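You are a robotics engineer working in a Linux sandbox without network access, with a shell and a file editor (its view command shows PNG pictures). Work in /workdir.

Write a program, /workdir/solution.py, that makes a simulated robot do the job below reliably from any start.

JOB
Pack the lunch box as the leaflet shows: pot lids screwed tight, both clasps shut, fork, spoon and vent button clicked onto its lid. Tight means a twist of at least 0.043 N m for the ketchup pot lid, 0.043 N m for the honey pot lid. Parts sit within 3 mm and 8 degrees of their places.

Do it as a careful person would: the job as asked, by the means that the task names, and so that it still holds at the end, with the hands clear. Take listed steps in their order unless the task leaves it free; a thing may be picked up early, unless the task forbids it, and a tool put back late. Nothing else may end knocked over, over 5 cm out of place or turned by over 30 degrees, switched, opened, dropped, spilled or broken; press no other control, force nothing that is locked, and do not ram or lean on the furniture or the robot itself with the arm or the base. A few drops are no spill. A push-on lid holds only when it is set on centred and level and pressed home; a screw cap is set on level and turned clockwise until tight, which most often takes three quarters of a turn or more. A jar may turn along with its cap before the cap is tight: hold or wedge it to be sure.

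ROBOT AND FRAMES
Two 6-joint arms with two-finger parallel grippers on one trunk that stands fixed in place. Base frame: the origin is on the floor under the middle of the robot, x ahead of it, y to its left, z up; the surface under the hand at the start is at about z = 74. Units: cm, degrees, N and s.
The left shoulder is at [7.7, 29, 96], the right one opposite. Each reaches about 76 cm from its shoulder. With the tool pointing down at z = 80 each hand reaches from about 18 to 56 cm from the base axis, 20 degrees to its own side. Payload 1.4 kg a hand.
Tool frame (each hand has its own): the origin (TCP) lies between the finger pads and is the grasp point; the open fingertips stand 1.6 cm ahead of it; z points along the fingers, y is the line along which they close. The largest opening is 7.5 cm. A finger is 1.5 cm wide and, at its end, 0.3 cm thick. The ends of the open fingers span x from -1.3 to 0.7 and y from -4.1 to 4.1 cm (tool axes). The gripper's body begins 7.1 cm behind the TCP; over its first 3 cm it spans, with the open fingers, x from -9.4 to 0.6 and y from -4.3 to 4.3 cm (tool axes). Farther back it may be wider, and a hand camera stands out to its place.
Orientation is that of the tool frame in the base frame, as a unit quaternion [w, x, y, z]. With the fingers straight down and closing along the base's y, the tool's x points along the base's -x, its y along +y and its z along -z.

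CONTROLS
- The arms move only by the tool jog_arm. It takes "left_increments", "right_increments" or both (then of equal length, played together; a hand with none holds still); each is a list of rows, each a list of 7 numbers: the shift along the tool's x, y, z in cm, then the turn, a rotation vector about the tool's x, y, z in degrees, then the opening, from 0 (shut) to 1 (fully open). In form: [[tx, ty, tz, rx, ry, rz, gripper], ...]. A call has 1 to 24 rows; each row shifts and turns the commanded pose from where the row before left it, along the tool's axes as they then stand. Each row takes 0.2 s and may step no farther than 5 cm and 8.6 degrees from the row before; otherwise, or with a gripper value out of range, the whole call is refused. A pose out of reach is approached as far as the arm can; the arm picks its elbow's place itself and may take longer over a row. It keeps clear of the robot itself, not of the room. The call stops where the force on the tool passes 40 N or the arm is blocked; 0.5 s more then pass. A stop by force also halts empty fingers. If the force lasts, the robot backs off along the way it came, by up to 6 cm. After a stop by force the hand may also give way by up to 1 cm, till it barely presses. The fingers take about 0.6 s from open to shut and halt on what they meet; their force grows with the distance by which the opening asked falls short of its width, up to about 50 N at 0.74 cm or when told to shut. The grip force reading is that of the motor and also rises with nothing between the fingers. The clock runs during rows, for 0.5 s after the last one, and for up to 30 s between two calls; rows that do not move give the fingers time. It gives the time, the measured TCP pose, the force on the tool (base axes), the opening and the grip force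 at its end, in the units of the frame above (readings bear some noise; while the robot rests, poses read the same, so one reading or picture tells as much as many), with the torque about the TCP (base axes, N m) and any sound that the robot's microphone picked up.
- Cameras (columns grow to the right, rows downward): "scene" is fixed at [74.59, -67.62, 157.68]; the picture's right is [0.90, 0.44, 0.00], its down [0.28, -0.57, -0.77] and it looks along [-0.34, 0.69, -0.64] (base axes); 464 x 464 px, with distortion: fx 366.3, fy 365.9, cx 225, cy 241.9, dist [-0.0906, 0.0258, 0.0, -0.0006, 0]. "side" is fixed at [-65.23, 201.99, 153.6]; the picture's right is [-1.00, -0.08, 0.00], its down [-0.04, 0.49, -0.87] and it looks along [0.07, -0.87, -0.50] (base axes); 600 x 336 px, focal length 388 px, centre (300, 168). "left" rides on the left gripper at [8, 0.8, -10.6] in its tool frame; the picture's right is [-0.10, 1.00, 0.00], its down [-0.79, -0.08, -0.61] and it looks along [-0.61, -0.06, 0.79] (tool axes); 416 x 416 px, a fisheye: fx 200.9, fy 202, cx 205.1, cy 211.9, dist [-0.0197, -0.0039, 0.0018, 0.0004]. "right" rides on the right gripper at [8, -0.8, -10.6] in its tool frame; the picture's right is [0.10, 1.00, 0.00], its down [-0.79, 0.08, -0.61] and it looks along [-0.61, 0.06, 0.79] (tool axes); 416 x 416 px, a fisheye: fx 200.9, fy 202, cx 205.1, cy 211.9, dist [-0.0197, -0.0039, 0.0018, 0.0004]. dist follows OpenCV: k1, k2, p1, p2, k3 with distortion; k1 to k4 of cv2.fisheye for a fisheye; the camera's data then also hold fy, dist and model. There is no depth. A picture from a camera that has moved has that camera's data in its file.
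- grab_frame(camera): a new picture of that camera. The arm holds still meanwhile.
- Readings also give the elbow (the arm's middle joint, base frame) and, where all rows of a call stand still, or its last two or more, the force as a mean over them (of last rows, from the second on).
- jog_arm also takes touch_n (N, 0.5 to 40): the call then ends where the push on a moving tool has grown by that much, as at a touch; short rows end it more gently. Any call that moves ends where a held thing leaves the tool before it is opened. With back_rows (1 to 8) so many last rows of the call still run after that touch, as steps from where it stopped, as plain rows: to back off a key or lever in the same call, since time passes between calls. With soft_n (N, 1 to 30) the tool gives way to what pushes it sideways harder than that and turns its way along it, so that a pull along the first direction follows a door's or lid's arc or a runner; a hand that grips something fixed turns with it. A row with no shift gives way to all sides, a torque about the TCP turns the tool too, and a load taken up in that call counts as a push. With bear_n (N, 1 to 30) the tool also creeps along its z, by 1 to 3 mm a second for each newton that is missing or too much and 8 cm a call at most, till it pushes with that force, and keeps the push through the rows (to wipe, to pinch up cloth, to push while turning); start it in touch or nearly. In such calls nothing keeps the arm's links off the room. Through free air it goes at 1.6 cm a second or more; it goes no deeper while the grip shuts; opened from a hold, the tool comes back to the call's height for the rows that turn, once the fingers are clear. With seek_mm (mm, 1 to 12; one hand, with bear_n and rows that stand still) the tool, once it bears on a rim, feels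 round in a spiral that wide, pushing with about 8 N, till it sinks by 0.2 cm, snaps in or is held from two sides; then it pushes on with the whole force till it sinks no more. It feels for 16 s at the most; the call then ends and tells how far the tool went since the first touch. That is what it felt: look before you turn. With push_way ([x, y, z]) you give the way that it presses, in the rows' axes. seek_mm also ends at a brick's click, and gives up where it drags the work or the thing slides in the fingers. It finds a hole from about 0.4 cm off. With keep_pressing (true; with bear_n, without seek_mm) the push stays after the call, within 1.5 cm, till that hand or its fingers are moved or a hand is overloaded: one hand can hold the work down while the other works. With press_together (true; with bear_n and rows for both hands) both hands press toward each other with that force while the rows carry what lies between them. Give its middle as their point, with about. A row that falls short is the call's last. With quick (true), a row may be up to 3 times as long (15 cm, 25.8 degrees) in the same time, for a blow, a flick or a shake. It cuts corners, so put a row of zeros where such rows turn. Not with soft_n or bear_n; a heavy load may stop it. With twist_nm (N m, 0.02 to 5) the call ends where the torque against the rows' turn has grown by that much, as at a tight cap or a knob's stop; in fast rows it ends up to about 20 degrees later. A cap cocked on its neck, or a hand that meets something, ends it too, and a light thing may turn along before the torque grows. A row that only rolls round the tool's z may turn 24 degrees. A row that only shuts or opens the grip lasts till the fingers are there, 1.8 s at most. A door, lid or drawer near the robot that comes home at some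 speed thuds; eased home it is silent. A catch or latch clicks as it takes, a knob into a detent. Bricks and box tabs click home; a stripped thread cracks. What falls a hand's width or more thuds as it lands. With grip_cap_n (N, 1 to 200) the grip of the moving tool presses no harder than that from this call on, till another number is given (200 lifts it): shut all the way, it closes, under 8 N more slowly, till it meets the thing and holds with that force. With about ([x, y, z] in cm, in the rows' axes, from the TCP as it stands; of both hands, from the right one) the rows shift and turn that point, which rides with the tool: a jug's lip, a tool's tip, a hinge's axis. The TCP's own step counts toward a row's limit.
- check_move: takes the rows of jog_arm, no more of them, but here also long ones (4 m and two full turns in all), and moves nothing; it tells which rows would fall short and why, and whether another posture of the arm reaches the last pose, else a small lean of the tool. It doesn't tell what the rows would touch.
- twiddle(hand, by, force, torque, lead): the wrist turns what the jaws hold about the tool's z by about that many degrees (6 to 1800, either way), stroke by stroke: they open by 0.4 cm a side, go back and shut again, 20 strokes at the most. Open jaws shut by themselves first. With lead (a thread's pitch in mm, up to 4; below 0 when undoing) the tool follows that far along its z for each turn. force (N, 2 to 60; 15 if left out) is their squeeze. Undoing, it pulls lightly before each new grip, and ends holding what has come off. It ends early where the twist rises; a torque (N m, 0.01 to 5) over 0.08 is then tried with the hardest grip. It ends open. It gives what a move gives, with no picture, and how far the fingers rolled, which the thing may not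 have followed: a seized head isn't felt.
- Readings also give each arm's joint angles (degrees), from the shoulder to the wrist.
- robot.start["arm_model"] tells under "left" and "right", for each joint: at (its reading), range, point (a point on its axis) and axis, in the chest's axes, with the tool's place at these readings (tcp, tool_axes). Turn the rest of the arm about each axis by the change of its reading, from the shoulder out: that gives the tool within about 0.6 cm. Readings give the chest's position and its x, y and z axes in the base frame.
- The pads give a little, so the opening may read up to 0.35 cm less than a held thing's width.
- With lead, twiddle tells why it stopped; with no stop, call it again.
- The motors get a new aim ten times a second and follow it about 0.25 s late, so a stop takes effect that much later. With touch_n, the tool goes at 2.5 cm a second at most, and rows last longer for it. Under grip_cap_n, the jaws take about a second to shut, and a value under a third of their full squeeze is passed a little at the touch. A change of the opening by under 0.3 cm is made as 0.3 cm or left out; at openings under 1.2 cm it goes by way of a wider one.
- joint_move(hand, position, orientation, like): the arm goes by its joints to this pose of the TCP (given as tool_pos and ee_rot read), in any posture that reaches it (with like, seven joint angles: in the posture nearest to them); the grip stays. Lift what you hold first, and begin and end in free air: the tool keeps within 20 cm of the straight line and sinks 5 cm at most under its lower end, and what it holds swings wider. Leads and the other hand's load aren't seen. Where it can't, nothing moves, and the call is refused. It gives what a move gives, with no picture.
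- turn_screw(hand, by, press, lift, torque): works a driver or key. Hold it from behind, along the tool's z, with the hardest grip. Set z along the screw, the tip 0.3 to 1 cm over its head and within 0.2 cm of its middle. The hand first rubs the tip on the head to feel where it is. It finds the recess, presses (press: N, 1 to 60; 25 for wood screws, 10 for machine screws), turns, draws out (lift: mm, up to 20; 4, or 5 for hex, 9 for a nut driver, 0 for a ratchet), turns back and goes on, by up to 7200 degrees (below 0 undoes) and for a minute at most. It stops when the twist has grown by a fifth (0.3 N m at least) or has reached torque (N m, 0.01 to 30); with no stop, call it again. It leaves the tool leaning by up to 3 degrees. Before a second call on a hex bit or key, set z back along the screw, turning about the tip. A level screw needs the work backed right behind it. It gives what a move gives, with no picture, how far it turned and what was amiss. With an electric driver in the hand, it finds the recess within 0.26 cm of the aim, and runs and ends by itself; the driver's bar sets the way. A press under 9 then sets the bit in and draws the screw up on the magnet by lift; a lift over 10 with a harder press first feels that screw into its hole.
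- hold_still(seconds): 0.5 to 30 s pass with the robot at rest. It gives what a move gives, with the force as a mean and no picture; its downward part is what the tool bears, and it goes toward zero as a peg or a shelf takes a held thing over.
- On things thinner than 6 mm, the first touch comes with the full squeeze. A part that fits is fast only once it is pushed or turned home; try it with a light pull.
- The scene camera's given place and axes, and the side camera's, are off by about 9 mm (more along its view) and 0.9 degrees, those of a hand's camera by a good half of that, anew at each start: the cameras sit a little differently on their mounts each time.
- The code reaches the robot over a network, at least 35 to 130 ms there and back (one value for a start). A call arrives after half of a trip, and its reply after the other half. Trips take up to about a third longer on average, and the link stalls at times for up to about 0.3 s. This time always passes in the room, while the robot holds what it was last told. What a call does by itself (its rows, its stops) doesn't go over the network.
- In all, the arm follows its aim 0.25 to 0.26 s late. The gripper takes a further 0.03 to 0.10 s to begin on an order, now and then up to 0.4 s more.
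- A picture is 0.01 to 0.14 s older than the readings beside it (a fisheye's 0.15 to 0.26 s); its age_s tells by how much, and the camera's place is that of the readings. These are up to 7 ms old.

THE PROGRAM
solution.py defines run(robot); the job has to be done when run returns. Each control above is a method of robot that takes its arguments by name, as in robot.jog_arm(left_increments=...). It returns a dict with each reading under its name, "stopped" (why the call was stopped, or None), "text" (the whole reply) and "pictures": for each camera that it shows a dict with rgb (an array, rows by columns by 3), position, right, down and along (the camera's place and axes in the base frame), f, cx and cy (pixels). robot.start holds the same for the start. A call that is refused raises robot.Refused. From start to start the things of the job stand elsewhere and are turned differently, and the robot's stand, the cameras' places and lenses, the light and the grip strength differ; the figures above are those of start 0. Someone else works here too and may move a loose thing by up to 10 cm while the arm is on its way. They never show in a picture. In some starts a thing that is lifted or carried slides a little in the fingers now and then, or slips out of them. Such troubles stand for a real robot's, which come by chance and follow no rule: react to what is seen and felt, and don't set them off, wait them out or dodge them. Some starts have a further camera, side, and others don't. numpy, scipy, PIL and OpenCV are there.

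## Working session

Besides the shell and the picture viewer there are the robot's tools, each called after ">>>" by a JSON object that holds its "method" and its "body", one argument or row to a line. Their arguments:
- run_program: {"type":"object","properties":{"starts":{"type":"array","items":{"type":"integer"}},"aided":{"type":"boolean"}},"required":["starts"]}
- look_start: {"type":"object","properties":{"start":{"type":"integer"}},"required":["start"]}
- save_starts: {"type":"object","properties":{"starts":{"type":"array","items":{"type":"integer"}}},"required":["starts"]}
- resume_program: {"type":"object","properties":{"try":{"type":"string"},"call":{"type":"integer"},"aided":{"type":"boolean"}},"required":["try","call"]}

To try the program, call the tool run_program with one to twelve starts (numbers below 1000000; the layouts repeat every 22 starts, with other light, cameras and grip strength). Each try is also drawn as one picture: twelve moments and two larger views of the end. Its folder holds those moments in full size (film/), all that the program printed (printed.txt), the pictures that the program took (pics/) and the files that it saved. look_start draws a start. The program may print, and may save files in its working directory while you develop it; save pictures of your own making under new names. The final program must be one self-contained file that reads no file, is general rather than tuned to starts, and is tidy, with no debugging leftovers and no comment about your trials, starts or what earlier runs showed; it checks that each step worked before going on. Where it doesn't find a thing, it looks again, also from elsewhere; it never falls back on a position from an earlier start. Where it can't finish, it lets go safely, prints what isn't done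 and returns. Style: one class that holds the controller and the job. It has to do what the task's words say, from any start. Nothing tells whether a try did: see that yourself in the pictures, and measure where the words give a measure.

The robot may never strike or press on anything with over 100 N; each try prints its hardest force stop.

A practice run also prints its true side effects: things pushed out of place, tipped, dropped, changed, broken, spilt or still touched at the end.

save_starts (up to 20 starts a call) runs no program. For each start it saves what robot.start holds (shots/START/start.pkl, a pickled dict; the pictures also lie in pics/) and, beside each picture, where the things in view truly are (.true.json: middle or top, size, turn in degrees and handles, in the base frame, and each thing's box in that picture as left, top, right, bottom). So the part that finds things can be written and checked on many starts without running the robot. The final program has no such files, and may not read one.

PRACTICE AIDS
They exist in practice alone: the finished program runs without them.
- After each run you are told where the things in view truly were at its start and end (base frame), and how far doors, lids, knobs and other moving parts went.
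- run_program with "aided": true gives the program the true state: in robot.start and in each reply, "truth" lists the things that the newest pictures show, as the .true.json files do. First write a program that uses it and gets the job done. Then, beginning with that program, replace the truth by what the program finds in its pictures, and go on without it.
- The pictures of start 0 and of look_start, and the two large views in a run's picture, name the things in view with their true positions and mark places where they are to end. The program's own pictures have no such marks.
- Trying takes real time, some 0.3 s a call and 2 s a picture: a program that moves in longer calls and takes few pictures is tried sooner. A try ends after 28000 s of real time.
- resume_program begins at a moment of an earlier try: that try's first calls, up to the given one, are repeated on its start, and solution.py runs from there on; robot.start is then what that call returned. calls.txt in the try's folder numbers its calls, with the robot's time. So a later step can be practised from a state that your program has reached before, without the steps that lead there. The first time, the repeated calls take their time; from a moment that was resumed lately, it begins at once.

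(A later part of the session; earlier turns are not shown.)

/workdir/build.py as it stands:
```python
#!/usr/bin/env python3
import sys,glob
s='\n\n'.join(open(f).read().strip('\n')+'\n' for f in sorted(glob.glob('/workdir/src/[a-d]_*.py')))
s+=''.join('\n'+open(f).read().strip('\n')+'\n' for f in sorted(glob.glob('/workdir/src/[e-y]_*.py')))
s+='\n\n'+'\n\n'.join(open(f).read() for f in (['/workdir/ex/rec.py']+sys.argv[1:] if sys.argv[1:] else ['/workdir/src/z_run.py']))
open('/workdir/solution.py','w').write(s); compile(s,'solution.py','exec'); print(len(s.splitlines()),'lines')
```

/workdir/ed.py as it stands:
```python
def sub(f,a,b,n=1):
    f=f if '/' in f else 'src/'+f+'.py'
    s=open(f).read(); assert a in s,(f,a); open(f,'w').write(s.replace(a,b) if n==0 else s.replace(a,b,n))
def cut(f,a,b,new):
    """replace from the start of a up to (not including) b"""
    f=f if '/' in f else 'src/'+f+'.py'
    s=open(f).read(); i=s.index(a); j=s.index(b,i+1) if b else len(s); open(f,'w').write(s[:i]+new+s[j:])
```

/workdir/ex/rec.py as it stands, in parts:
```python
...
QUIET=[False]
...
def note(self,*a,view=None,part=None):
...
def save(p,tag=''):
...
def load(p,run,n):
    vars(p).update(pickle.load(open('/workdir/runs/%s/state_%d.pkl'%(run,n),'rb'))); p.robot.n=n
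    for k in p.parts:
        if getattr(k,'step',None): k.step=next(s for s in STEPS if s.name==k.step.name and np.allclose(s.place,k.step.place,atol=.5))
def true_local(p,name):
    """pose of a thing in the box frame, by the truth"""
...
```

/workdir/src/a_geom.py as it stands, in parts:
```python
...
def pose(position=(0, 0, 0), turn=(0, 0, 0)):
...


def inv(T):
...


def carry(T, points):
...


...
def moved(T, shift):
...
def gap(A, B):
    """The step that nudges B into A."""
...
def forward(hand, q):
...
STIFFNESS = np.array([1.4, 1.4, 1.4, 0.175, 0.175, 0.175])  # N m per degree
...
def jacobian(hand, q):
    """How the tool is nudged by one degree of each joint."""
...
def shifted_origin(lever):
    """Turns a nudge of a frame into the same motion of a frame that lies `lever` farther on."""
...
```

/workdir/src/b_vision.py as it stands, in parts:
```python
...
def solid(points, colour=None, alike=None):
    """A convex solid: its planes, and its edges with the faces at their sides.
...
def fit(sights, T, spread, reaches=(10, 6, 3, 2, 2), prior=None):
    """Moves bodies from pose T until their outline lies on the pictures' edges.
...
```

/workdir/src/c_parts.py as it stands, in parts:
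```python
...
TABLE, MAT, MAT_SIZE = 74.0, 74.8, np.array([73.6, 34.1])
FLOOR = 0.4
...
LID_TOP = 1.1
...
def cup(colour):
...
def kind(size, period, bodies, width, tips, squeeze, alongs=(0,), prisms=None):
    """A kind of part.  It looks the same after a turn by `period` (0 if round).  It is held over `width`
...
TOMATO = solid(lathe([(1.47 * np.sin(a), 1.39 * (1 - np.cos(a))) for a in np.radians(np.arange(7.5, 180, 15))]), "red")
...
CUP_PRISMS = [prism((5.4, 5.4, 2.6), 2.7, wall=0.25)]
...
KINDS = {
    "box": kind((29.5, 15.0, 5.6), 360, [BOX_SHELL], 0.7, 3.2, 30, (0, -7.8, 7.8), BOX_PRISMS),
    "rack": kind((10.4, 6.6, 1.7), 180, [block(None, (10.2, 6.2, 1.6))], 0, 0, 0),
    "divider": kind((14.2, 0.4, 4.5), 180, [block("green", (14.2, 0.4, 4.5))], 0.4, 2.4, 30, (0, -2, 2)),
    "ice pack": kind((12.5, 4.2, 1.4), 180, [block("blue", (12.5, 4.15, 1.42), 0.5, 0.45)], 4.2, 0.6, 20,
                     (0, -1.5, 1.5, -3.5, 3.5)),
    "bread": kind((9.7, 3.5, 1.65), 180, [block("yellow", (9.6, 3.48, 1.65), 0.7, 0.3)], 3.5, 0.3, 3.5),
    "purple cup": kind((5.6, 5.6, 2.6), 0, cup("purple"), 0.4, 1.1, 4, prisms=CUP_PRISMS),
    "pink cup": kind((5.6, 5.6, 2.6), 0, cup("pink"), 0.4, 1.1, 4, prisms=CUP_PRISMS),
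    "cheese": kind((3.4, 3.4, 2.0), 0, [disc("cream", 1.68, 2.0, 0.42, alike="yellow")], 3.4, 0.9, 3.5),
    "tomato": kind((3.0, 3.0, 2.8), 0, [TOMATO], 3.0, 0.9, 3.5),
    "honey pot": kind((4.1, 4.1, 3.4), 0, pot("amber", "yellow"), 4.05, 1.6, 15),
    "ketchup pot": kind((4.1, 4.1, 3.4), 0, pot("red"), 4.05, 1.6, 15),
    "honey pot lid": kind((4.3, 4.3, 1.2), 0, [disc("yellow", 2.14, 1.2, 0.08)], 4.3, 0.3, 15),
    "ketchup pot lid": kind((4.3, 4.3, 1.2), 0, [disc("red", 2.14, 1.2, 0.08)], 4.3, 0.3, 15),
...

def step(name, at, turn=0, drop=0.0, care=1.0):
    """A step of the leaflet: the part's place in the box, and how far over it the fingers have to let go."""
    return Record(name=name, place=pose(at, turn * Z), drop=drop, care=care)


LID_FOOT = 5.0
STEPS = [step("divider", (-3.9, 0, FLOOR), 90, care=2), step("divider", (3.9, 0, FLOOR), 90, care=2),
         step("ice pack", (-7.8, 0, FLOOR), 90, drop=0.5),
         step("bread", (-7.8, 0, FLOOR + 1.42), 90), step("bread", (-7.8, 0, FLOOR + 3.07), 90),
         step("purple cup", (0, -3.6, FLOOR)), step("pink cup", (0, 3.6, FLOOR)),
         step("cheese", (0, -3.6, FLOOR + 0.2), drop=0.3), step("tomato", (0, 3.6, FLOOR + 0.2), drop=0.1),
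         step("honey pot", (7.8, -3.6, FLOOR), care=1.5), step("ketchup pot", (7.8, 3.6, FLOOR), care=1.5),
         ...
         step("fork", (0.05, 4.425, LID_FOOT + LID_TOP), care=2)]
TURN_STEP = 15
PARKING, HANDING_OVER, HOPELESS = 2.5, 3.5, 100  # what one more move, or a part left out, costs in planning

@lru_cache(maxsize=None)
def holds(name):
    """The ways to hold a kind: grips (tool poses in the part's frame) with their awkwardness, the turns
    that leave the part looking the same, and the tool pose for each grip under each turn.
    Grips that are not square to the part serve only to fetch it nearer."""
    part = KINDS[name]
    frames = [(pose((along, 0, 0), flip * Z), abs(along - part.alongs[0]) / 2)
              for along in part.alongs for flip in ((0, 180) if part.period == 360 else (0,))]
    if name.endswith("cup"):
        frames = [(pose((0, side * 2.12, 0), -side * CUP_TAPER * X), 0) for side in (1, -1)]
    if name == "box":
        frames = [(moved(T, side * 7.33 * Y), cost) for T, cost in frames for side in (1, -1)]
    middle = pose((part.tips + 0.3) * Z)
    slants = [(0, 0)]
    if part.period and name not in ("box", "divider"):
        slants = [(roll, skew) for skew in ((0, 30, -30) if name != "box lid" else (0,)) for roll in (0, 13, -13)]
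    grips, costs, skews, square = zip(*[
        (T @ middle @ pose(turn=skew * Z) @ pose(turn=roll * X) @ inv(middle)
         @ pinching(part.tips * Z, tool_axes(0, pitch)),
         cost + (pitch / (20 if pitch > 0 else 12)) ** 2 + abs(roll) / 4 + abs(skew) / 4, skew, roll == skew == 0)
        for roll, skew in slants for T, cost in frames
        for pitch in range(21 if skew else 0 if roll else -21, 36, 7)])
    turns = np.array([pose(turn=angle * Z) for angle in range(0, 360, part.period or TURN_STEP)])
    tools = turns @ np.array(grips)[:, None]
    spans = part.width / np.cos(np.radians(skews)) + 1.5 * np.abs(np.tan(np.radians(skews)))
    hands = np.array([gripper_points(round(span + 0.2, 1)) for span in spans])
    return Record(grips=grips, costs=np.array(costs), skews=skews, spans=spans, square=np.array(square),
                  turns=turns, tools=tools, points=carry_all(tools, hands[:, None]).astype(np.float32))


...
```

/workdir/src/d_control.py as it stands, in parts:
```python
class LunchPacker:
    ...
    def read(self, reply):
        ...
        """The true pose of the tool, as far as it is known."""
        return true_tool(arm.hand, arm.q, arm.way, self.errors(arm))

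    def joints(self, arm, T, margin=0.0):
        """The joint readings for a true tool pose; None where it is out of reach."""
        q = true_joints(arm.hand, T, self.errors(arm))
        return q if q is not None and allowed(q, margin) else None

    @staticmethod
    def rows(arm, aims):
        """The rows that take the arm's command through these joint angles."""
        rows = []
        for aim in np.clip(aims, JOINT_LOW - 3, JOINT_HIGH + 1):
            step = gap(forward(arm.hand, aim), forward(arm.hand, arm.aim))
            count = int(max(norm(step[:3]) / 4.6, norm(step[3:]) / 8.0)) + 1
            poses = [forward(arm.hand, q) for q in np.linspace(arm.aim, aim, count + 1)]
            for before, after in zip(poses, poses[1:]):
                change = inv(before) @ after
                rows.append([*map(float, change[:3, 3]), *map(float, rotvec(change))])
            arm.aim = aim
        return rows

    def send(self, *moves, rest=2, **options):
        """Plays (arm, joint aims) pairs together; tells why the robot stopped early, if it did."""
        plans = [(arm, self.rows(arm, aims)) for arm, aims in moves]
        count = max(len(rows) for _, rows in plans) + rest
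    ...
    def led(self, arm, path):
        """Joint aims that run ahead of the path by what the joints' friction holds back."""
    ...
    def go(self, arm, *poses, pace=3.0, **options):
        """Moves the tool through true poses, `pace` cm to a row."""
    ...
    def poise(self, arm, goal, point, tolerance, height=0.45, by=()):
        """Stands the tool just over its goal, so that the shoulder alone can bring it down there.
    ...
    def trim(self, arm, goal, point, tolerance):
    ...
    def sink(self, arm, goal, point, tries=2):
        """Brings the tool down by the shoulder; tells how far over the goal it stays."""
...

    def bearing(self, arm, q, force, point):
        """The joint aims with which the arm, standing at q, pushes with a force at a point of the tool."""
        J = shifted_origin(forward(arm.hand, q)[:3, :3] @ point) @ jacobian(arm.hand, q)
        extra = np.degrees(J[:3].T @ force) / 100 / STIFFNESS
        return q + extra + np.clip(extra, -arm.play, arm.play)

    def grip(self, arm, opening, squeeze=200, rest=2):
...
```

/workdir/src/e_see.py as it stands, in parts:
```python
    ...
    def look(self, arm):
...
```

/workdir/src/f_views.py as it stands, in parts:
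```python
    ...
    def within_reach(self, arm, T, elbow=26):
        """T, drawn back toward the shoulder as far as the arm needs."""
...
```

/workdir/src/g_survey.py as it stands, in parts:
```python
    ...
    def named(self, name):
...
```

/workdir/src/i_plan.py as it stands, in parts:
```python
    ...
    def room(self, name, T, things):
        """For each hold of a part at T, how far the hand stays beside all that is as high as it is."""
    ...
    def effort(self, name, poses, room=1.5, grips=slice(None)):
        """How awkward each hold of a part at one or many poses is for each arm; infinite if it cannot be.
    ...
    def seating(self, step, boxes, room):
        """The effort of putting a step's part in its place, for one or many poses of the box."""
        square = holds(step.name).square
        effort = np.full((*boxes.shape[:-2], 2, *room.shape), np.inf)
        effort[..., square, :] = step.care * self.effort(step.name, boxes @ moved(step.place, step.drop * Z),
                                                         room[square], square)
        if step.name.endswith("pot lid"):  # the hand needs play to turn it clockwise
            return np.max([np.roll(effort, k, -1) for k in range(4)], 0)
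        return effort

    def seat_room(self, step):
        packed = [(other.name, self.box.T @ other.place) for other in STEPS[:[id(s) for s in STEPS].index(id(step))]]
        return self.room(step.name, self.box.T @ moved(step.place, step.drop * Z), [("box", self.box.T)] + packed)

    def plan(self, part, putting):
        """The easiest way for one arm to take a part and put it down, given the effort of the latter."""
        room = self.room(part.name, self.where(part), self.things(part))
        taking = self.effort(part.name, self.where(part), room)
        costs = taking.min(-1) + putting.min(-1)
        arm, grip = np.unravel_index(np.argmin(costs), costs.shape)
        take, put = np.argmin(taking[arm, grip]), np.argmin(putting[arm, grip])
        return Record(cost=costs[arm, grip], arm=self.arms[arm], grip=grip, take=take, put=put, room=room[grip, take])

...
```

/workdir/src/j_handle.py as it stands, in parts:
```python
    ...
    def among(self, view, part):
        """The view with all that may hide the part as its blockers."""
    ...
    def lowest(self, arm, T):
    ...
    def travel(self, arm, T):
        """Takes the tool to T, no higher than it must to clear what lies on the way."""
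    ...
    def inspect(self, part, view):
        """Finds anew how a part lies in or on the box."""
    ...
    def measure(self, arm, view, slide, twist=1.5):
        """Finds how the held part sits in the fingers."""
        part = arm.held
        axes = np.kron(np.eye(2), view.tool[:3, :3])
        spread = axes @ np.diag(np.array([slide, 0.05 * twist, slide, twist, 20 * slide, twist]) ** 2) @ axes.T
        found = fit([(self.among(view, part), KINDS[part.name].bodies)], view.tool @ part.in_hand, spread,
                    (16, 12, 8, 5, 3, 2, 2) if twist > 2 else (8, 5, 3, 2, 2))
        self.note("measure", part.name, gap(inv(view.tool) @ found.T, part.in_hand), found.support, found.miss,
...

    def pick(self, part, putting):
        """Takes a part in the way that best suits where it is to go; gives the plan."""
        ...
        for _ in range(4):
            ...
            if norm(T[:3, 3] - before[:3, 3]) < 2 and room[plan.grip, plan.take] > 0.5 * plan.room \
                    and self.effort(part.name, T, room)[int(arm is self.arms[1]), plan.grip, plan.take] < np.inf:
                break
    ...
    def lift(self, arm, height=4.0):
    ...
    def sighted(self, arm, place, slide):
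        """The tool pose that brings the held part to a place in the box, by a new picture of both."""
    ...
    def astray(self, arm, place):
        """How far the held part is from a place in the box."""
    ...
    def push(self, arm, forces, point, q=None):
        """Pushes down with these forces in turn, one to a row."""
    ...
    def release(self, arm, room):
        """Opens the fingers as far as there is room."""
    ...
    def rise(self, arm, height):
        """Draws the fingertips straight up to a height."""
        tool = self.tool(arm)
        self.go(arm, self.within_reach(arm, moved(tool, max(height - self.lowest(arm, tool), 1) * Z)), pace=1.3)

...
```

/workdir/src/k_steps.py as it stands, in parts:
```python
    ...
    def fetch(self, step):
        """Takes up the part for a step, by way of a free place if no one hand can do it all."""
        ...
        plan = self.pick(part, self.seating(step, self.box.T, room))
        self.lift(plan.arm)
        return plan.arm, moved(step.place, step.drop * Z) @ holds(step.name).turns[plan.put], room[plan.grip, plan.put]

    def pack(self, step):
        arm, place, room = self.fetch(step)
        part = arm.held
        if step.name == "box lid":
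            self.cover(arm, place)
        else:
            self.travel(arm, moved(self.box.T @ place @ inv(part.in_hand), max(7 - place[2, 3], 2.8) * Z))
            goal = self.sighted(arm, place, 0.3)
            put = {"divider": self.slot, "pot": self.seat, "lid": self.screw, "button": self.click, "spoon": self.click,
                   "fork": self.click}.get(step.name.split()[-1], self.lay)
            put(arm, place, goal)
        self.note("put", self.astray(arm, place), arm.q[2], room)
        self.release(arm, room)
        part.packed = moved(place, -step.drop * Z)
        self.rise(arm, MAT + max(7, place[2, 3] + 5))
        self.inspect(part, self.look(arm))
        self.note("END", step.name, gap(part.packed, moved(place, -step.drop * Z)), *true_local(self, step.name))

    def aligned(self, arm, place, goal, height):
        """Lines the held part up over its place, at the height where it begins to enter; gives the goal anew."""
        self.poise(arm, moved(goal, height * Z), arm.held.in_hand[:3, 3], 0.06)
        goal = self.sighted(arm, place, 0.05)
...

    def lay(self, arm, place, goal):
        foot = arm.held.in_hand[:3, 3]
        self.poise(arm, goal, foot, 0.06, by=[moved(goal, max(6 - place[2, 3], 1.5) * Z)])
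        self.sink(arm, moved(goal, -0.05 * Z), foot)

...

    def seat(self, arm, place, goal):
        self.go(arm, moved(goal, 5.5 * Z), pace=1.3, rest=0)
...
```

View /workdir/v/a.png

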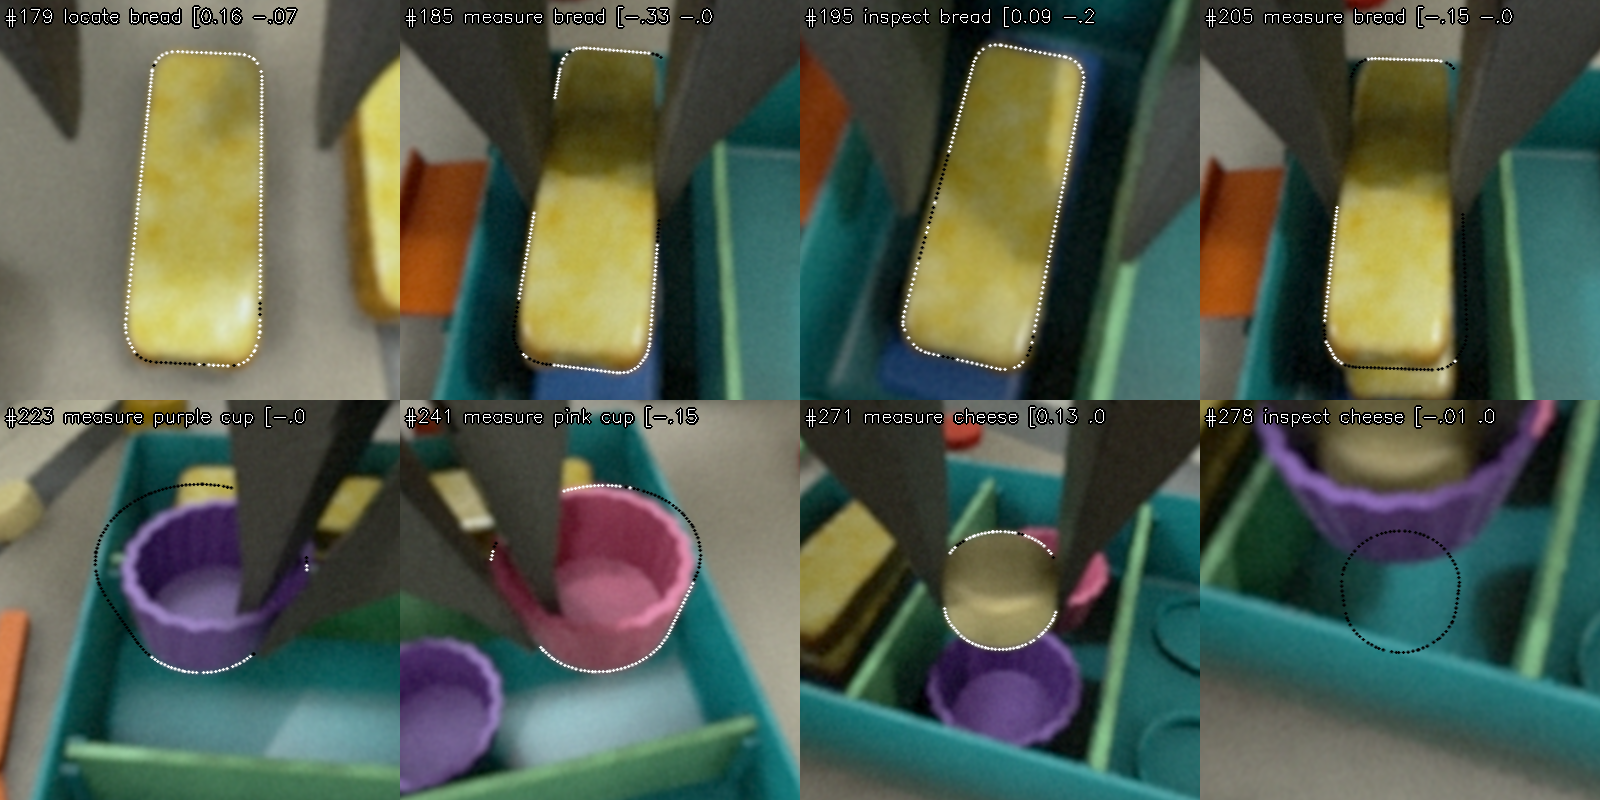

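```bash
cd /workdir
python3 - <<'E'
from ed import *
sub('c_parts','''    "purple cup": kind((5.6, 5.6, 2.6), 0, cup("purple"), 0.4, 1.1, 4, prisms=CUP_PRISMS),
    "pink cup": kind((5.6, 5.6, 2.6), 0, cup("pink"), 0.4, 1.1, 4, prisms=CUP_PRISMS),''','''    "purple cup": kind((5.6, 5.6, 2.6), 0, cup("purple"), 0.6, 1.1, 4, prisms=CUP_PRISMS),
    "pink cup": kind((5.6, 5.6, 2.6), 0, cup("pink"), 0.6, 1.1, 4, prisms=CUP_PRISMS),''')
sub('c_parts','side * 2.12, 0)','side * 1.93, 0)')
sub('c_parts','3.4, 0.9, 3.5),','3.35, 1.1, 3.5),')
sub('c_parts','[TOMATO], 3.0, 0.9, 3.5),','[TOMATO], 2.95, 1.05, 3.5),')
sub('c_parts','4.3, 0.3, 15)','4.3, 0.45, 20)',0)
sub('c_parts','''def step(name, at, turn=0, drop=0.0, care=1.0):
    """A step of the leaflet: the part's place in the box, and how far over it the fingers have to let go."""
    return Record(name=name, place=pose(at, turn * Z), drop=drop, care=care)''','''@lru_cache(maxsize=None)
def squashed(name):
    """The shapes that a kind may take between the fingers."""
    shares = {"bread": (1, 0.93, 0.86, 0.79), "cup": (1, 0.92, 0.84, 0.76, 0.68)}.get(name.split()[-1], ())
    return [[solid(body.points * (1, share, 1), body.colour) for body in KINDS[name].bodies]
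            for share in shares] or [KINDS[name].bodies]


def step(name, at, way, turn=0, drop=0.0, care=1.0, on=None):
    """A step of the leaflet: a part's place in the box, the way it is put there, how far over the place
    the fingers have to let go, and the part that it is centred on."""
    return Record(name=name, place=pose(at, turn * Z), way=way, drop=drop, care=care, on=on)''')
cut('c_parts','STEPS = [','TURN_STEP','''STEPS = [step("divider", (-3.9, 0, FLOOR), "slot", 90, care=2),
         step("divider", (3.9, 0, FLOOR), "slot", 90, care=2),
         step("ice pack", (-7.8, 0, FLOOR), "lay", 90, drop=0.5),
         step("bread", (-7.8, 0, FLOOR + 1.42), "lay", 90),
         step("bread", (-7.8, 0, FLOOR + 3.04), "lay", 90),
         step("purple cup", (0, -3.6, FLOOR), "lay"),
         step("pink cup", (0, 3.6, FLOOR), "lay"),
         step("cheese", (0, -3.6, FLOOR + 0.2), "lay", drop=0.85, on="purple cup"),
         step("tomato", (0, 3.6, FLOOR + 0.2), "lay", drop=0.45, on="pink cup"),
         step("honey pot", (7.8, -3.6, FLOOR), "seat", care=1.5),
         step("ketchup pot", (7.8, 3.6, FLOOR), "seat", care=1.5),
         step("honey pot lid", (7.8, -3.6, FLOOR + 2.8), "screw", care=2, on="honey pot"),
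         step("ketchup pot lid", (7.8, 3.6, FLOOR + 2.8), "screw", care=2, on="ketchup pot"),
         step("box lid", (0, 0, LID_FOOT), "cover", care=2),
         step("vent button", (-8.03, 0, LID_FOOT + LID_TOP), "click", care=2),
         step("spoon", (0.05, -4.425, LID_FOOT + LID_TOP), "click", care=2),
         step("fork", (0.05, 4.425, LID_FOOT + LID_TOP), "click", care=2)]
''')
sub('i_plan','if step.name.endswith("pot lid"):','if step.way == "screw":')
sub('i_plan','''for other in STEPS[:[id(s) for s in STEPS].index(id(step))]]''','''for other in STEPS[:[id(s) for s in STEPS].index(id(step))]
                  if not (step.way == "screw" and other.name == step.on)]''')
cut('j_handle','''        found = fit([(self.among(view, part), KINDS[part.name].bodies)], view.tool @ part.in_hand''','''    def pick''','''        reaches, view = (16, 12, 8, 5, 3, 2, 2) if twist > 2 else (8, 5, 3, 2, 2), self.among(view, part)
        found = max((fit([(view, bodies)], view.tool @ part.in_hand, spread, reaches) for bodies in squashed(part.name)),
                    key=rating)
        self.note("measure", part.name, gap(inv(view.tool) @ found.T, part.in_hand), found.support, found.miss,
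                  view=view, part=(part.name, found.T))
        part.in_hand = inv(view.tool) @ found.T

''')
sub('j_handle','''        """Draws the fingertips straight up to a height."""
        tool = self.tool(arm)
        self.go(arm, self.within_reach(arm, moved(tool, max(height - self.lowest(arm, tool), 1) * Z)), pace=1.3)''','''        """Draws the fingers out along their length, and then up until their tips are at a height."""
        out = self.within_reach(arm, self.tool(arm) @ pose(-1.8 * Z))
        self.go(arm, out, self.within_reach(arm, moved(out, max(height - self.lowest(arm, out), 0.5) * Z)), pace=1.5)''')
sub('d_control','''    def bearing(self, arm, q, force, point):
        """The joint aims with which the arm, standing at q, pushes with a force at a point of the tool."""
        J = shifted_origin(forward(arm.hand, q)[:3, :3] @ point) @ jacobian(arm.hand, q)
        extra = np.degrees(J[:3].T @ force) / 100 / STIFFNESS
        return q + extra + np.clip(extra, -arm.play, arm.play)''','''    @staticmethod
    def strain(arm, q, force, point):
        """How far the aims have to lie beyond joint angles q to push with a force at a point of the tool."""
        J = shifted_origin(forward(arm.hand, q)[:3, :3] @ point) @ jacobian(arm.hand, q)
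        return np.degrees(J[:3].T @ force) / 100 / STIFFNESS

    def bearing(self, arm, q, force, point):
        """The joint aims with which the arm, standing at q, pushes so in spite of its friction."""
        extra = self.strain(arm, q, force, point)
        return q + extra + np.clip(extra, -arm.play, arm.play)''')
cut('k_steps','''        self.lift(plan.arm)''','''    def aligned''','''        self.lift(plan.arm)
        plan.room, plan.efforts = room[plan.grip], self.effort(step.name, self.box.T @ step.place, room)[plan.side, plan.grip]
        return plan

    def pack(self, step):
        plan = self.fetch(step)
        arm, part = plan.arm, plan.arm.held
        place = moved(step.place, step.drop * Z) @ holds(step.name).turns[plan.put]
        if step.on:
            place[:2, 3] = self.named(step.on)[0].packed[:2, 3]
        getattr(self, step.way)(arm, place, plan)
        self.note("put", self.astray(arm, place), arm.q[2], plan.room[plan.put])
        self.release(arm, plan.room[plan.put])
        part.packed = moved(place, -step.drop * Z)
        self.rise(arm, MAT + max(7, place[2, 3] + 5))
        self.inspect(part, self.look(arm))
        self.note("END", step.name, gap(part.packed, moved(place, -step.drop * Z)), *true_local(self, step.name))

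    def bring(self, arm, place):
        """Carries the held part to over its place; gives the tool pose that puts it there."""
        self.travel(arm, moved(self.box.T @ place @ inv(arm.held.in_hand), max(7 - place[2, 3], 2.8) * Z))
        return self.sighted(arm, place, 0.3)

''')
sub('i_plan','arm=self.arms[arm], grip=grip,','arm=self.arms[arm], side=arm, grip=grip,')
sub('j_handle','[int(arm is self.arms[1]), plan.grip, plan.take]','[plan.side, plan.grip, plan.take]')
cut('k_steps','''    def lay(self''','''        foot = arm.held.in_hand[:3, 3]
        self.sink(arm, moved(goal, 5.0''','''    def lay(self, arm, place, plan):
        goal = moved(self.bring(arm, place), 0.12 * Z)
        foot = arm.held.in_hand[:3, 3]
        self.poise(arm, goal, foot, 0.08, by=[moved(goal, max(6 - place[2, 3], 1.5) * Z)])
        self.sink(arm, goal, foot)
        self.trim(arm, goal, foot, 0.06)

    def slot(self, arm, place, plan):
        goal = self.aligned(arm, place, self.bring(arm, place), 5.2)
''')
cut('k_steps','''    def seat(self''',None,'''    def seat(self, arm, place, plan):
        goal = self.bring(arm, place)
        self.go(arm, moved(goal, 5.5 * Z), pace=1.3, rest=0)
        goal = self.aligned(arm, place, goal, 0.55)
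        foot = arm.held.in_hand[:3, 3]
        self.sink(arm, moved(goal, -0.05 * Z), foot)
        self.note("sunk", self.astray(arm, place))
        self.push(arm, (3, 6, 6, 3, 0), foot)

    def screw(self, arm, place, plan):
        goal = self.aligned(arm, place, self.bring(arm, place), 0.8)
        lid, foot = arm.held, arm.held.in_hand[:3, 3]
        self.sink(arm, goal, foot)
        self.note("set on", self.astray(arm, place))
        free = np.roll(plan.efforts < plan.efforts[plan.put] + 3, -plan.put)
        behind, ahead = (TURN_STEP * int(np.cumprod(run[:6]).sum()) for run in (free[1:], free[:0:-1]))
        start, turned = 0, 0
        while turned < 540:
            centre = self.seen @ place
            centre[2, 3] = carry(self.tool(arm), foot)[2]
            if turned:
                self.grip(arm, KINDS[lid.name].width + 0.6)
                self.send((arm, self.led(arm, self.arc(arm, centre, -ahead, start))), rest=1)
                self.note("back", self.astray(arm, place))
                self.grip(arm, 0, KINDS[lid.name].squeeze, rest=4)
            path = self.arc(arm, centre, start, -ahead)
            aims = self.led(arm, path[:1] * 2 + path + path[-1:] * 2)
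            forces = [7] + [15] * (len(path) + 1) + [7, 0]
            self.send((arm, [aim + self.strain(arm, aim, -force * Z, foot) for aim, force in zip(aims, forces)]), rest=1)
            turned += start + ahead
            self.note("stroke", turned, self.astray(arm, place), arm.width, arm.force)
            start = min(behind, 120 - ahead)

    def arc(self, arm, centre, start, end):
        """Joint angles that turn the held part about its upright axis."""
        path = [self.joints(arm, centre @ pose(turn=angle * Z) @ inv(arm.held.in_hand))
                for angle in np.linspace(start, end, int(abs(end - start) / 6.5) + 2)]
        if any(q is None for q in path):
            raise LookupError("a place is out of reach")
        return path
''')
sub('ex/rec.py','np.allclose(s.place,k.step.place,atol=.5))','np.allclose(s.place,k.step.place,atol=.8))')
E
cat > ex/e11.py <<'E'
@guarded
def run(p):
    QUIET[0]=True; load(p,'023_start3',248); p.read(p.robot.start)
    for st in STEPS[7:13]:
        p.pack(st); save(p,st.name)
E
python3 build.py ex/e11.py
```

```text
1772 lines
```

>>> {"method": "resume_program", "body": {
  "try": "023_start3",
  "call": 248,
  "aided": true
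}}

```text
start 3: the program ran to its end; ended at 435 s after 3 calls; force stops 0; side effects: none; picture: runs/024_start3/film.png
truly, at the start (base frame, cm): lunch box middle [48.5, -9.0, 77.6], turned -90.0 degrees; divider middle [49.0, -29.3, 77.5], turned -90.0 degrees; divider middle [49.0, -33.7, 77.5], turned -90.0 degrees; ice pack middle [55.9, -47.4, 75.2], turned 128.0 degrees; egg bread finger middle [35.4, -47.2, 75.3], turned -95.0 degrees; egg bread finger middle [34.4, -40.9, 75.6], turned -95.0 degrees; pink snack cup middle [24.9, -16.5, 76.1], turned -144.0 degrees; purple snack cup middle [29.3, -31.8, 76.1], turned -139.0 degrees; cherry tomato middle [36.7, -27.5, 76.2], turned -90.0 degrees; round cheese middle [22.5, -2.5, 75.5], turned -86.0 degrees; ketchup pot middle [26.6, -24.2, 76.5], turned 91.0 degrees; honey pot middle [25.7, 8.2, 76.5], turned 161.0 degrees; lunch box lid middle [45.6, 29.4, 76.1], turned -76.0 degrees; ketchup pot lid middle [54.2, 11.2, 75.4], turned -70.0 degrees; honey pot lid middle [24.4, 19.1, 75.4], turned -51.0 degrees; lunch fork middle [36.3, -1.0, 75.3], turned -90.0 degrees
truly, at the end (base frame, cm): lunch box middle [40.1, -7.0, 77.6], turned -68.0 degrees; divider middle [41.6, -10.5, 77.4], turned -68.0 degrees; divider middle [38.6, -3.3, 77.4], turned -68.0 degrees; ice pack middle [37.0, 0.1, 75.9], turned -67.0 degrees; egg bread finger middle [37.0, 0.3, 79.0], turned -69.0 degrees; egg bread finger middle [36.8, 0.0, 77.4], turned -65.0 degrees; pink snack cup middle [43.3, -5.5, 76.5], turned -59.0 degrees; purple snack cup middle [37.1, -8.3, 76.5], turned -43.0 degrees; cherry tomato middle [36.7, -27.5, 76.2], turned -90.0 degrees; round cheese middle [22.4,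 -2.5, 75.4], turned -86.0 degrees; ketchup pot middle [26.6, -24.2, 76.5], turned 91.0 degrees; honey pot middle [25.7, 8.2, 76.5], turned 161.0 degrees; lunch box lid middle [45.6, 29.4, 76.1], turned -76.0 degrees; ketchup pot lid middle [54.2, 11.2, 75.4], turned -70.0 degrees; honey pot lid middle [24.4, 19.1, 75.4], turned -51.0 degrees; lunch fork middle [30.2, -12.9, 75.3], turned -60.0 degrees
EXC LookupError('the cheese is not where it was')
```

```bash
cd /workdir && cat runs/024_start3/log.txt | grep -v -E "down|PLAN" | cut -c1-170
```

```text
#251 locate cheese [-.89 -.16 .18 -.85 23.3 -.29] 0.02 0.38 0.21
#251 EXC LookupError('the cheese is not where it was') locate:1485 < pick:1535 < fetch:1628 < pack:1634 < run:1772 < run:1761
wall 6 cpu 1
```

```bash
cd /workdir && wc -l src/*.py && ls
```

```text
  199 src/a_geom.py
  311 src/b_vision.py
  276 src/c_parts.py
  191 src/d_control.py
   44 src/e_see.py
   30 src/f_views.py
  101 src/g_survey.py
  102 src/h_find.py
  174 src/i_plan.py
  160 src/j_handle.py
  116 src/k_steps.py
 1704 total
boxfits.pkl
build.py
cal.pkl
cal0.pkl
cam.py
crop.py
dev.py
dev2.py
ed.py
ex
lay.py
mounts.pkl
ortho.py
pics
runs
shots
show.py
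solution.py
src
start0
t_box.py
t_c.py
t_cal.py
t_cal2.py
t_cal3.py
t_cal4.py
t_circ.py
t_col.py
t_ekf.py
t_f2.py
t_f3.py
t_fing.py
t_fr.py
t_g2.py
t_g3.py
t_g4.py
t_g5.py
t_g6.py
t_g7.py
t_g8.py
t_geo.py
t_k.py
t_kin.py
t_kp.py
t_lead.py
t_leaf.py
t_leaf2.py
t_m.py
t_p1.py
t_p2.py
t_p3.py
t_rim.py
t_room.py
t_s1.py
t_s2.py
t_s3.py
t_s4.py
t_s5.py
t_s6.py
t_s7.py
t_s8.py
t_s9.py
t_t.py
t_vb.py
v
v7.pkl
vv.py
```

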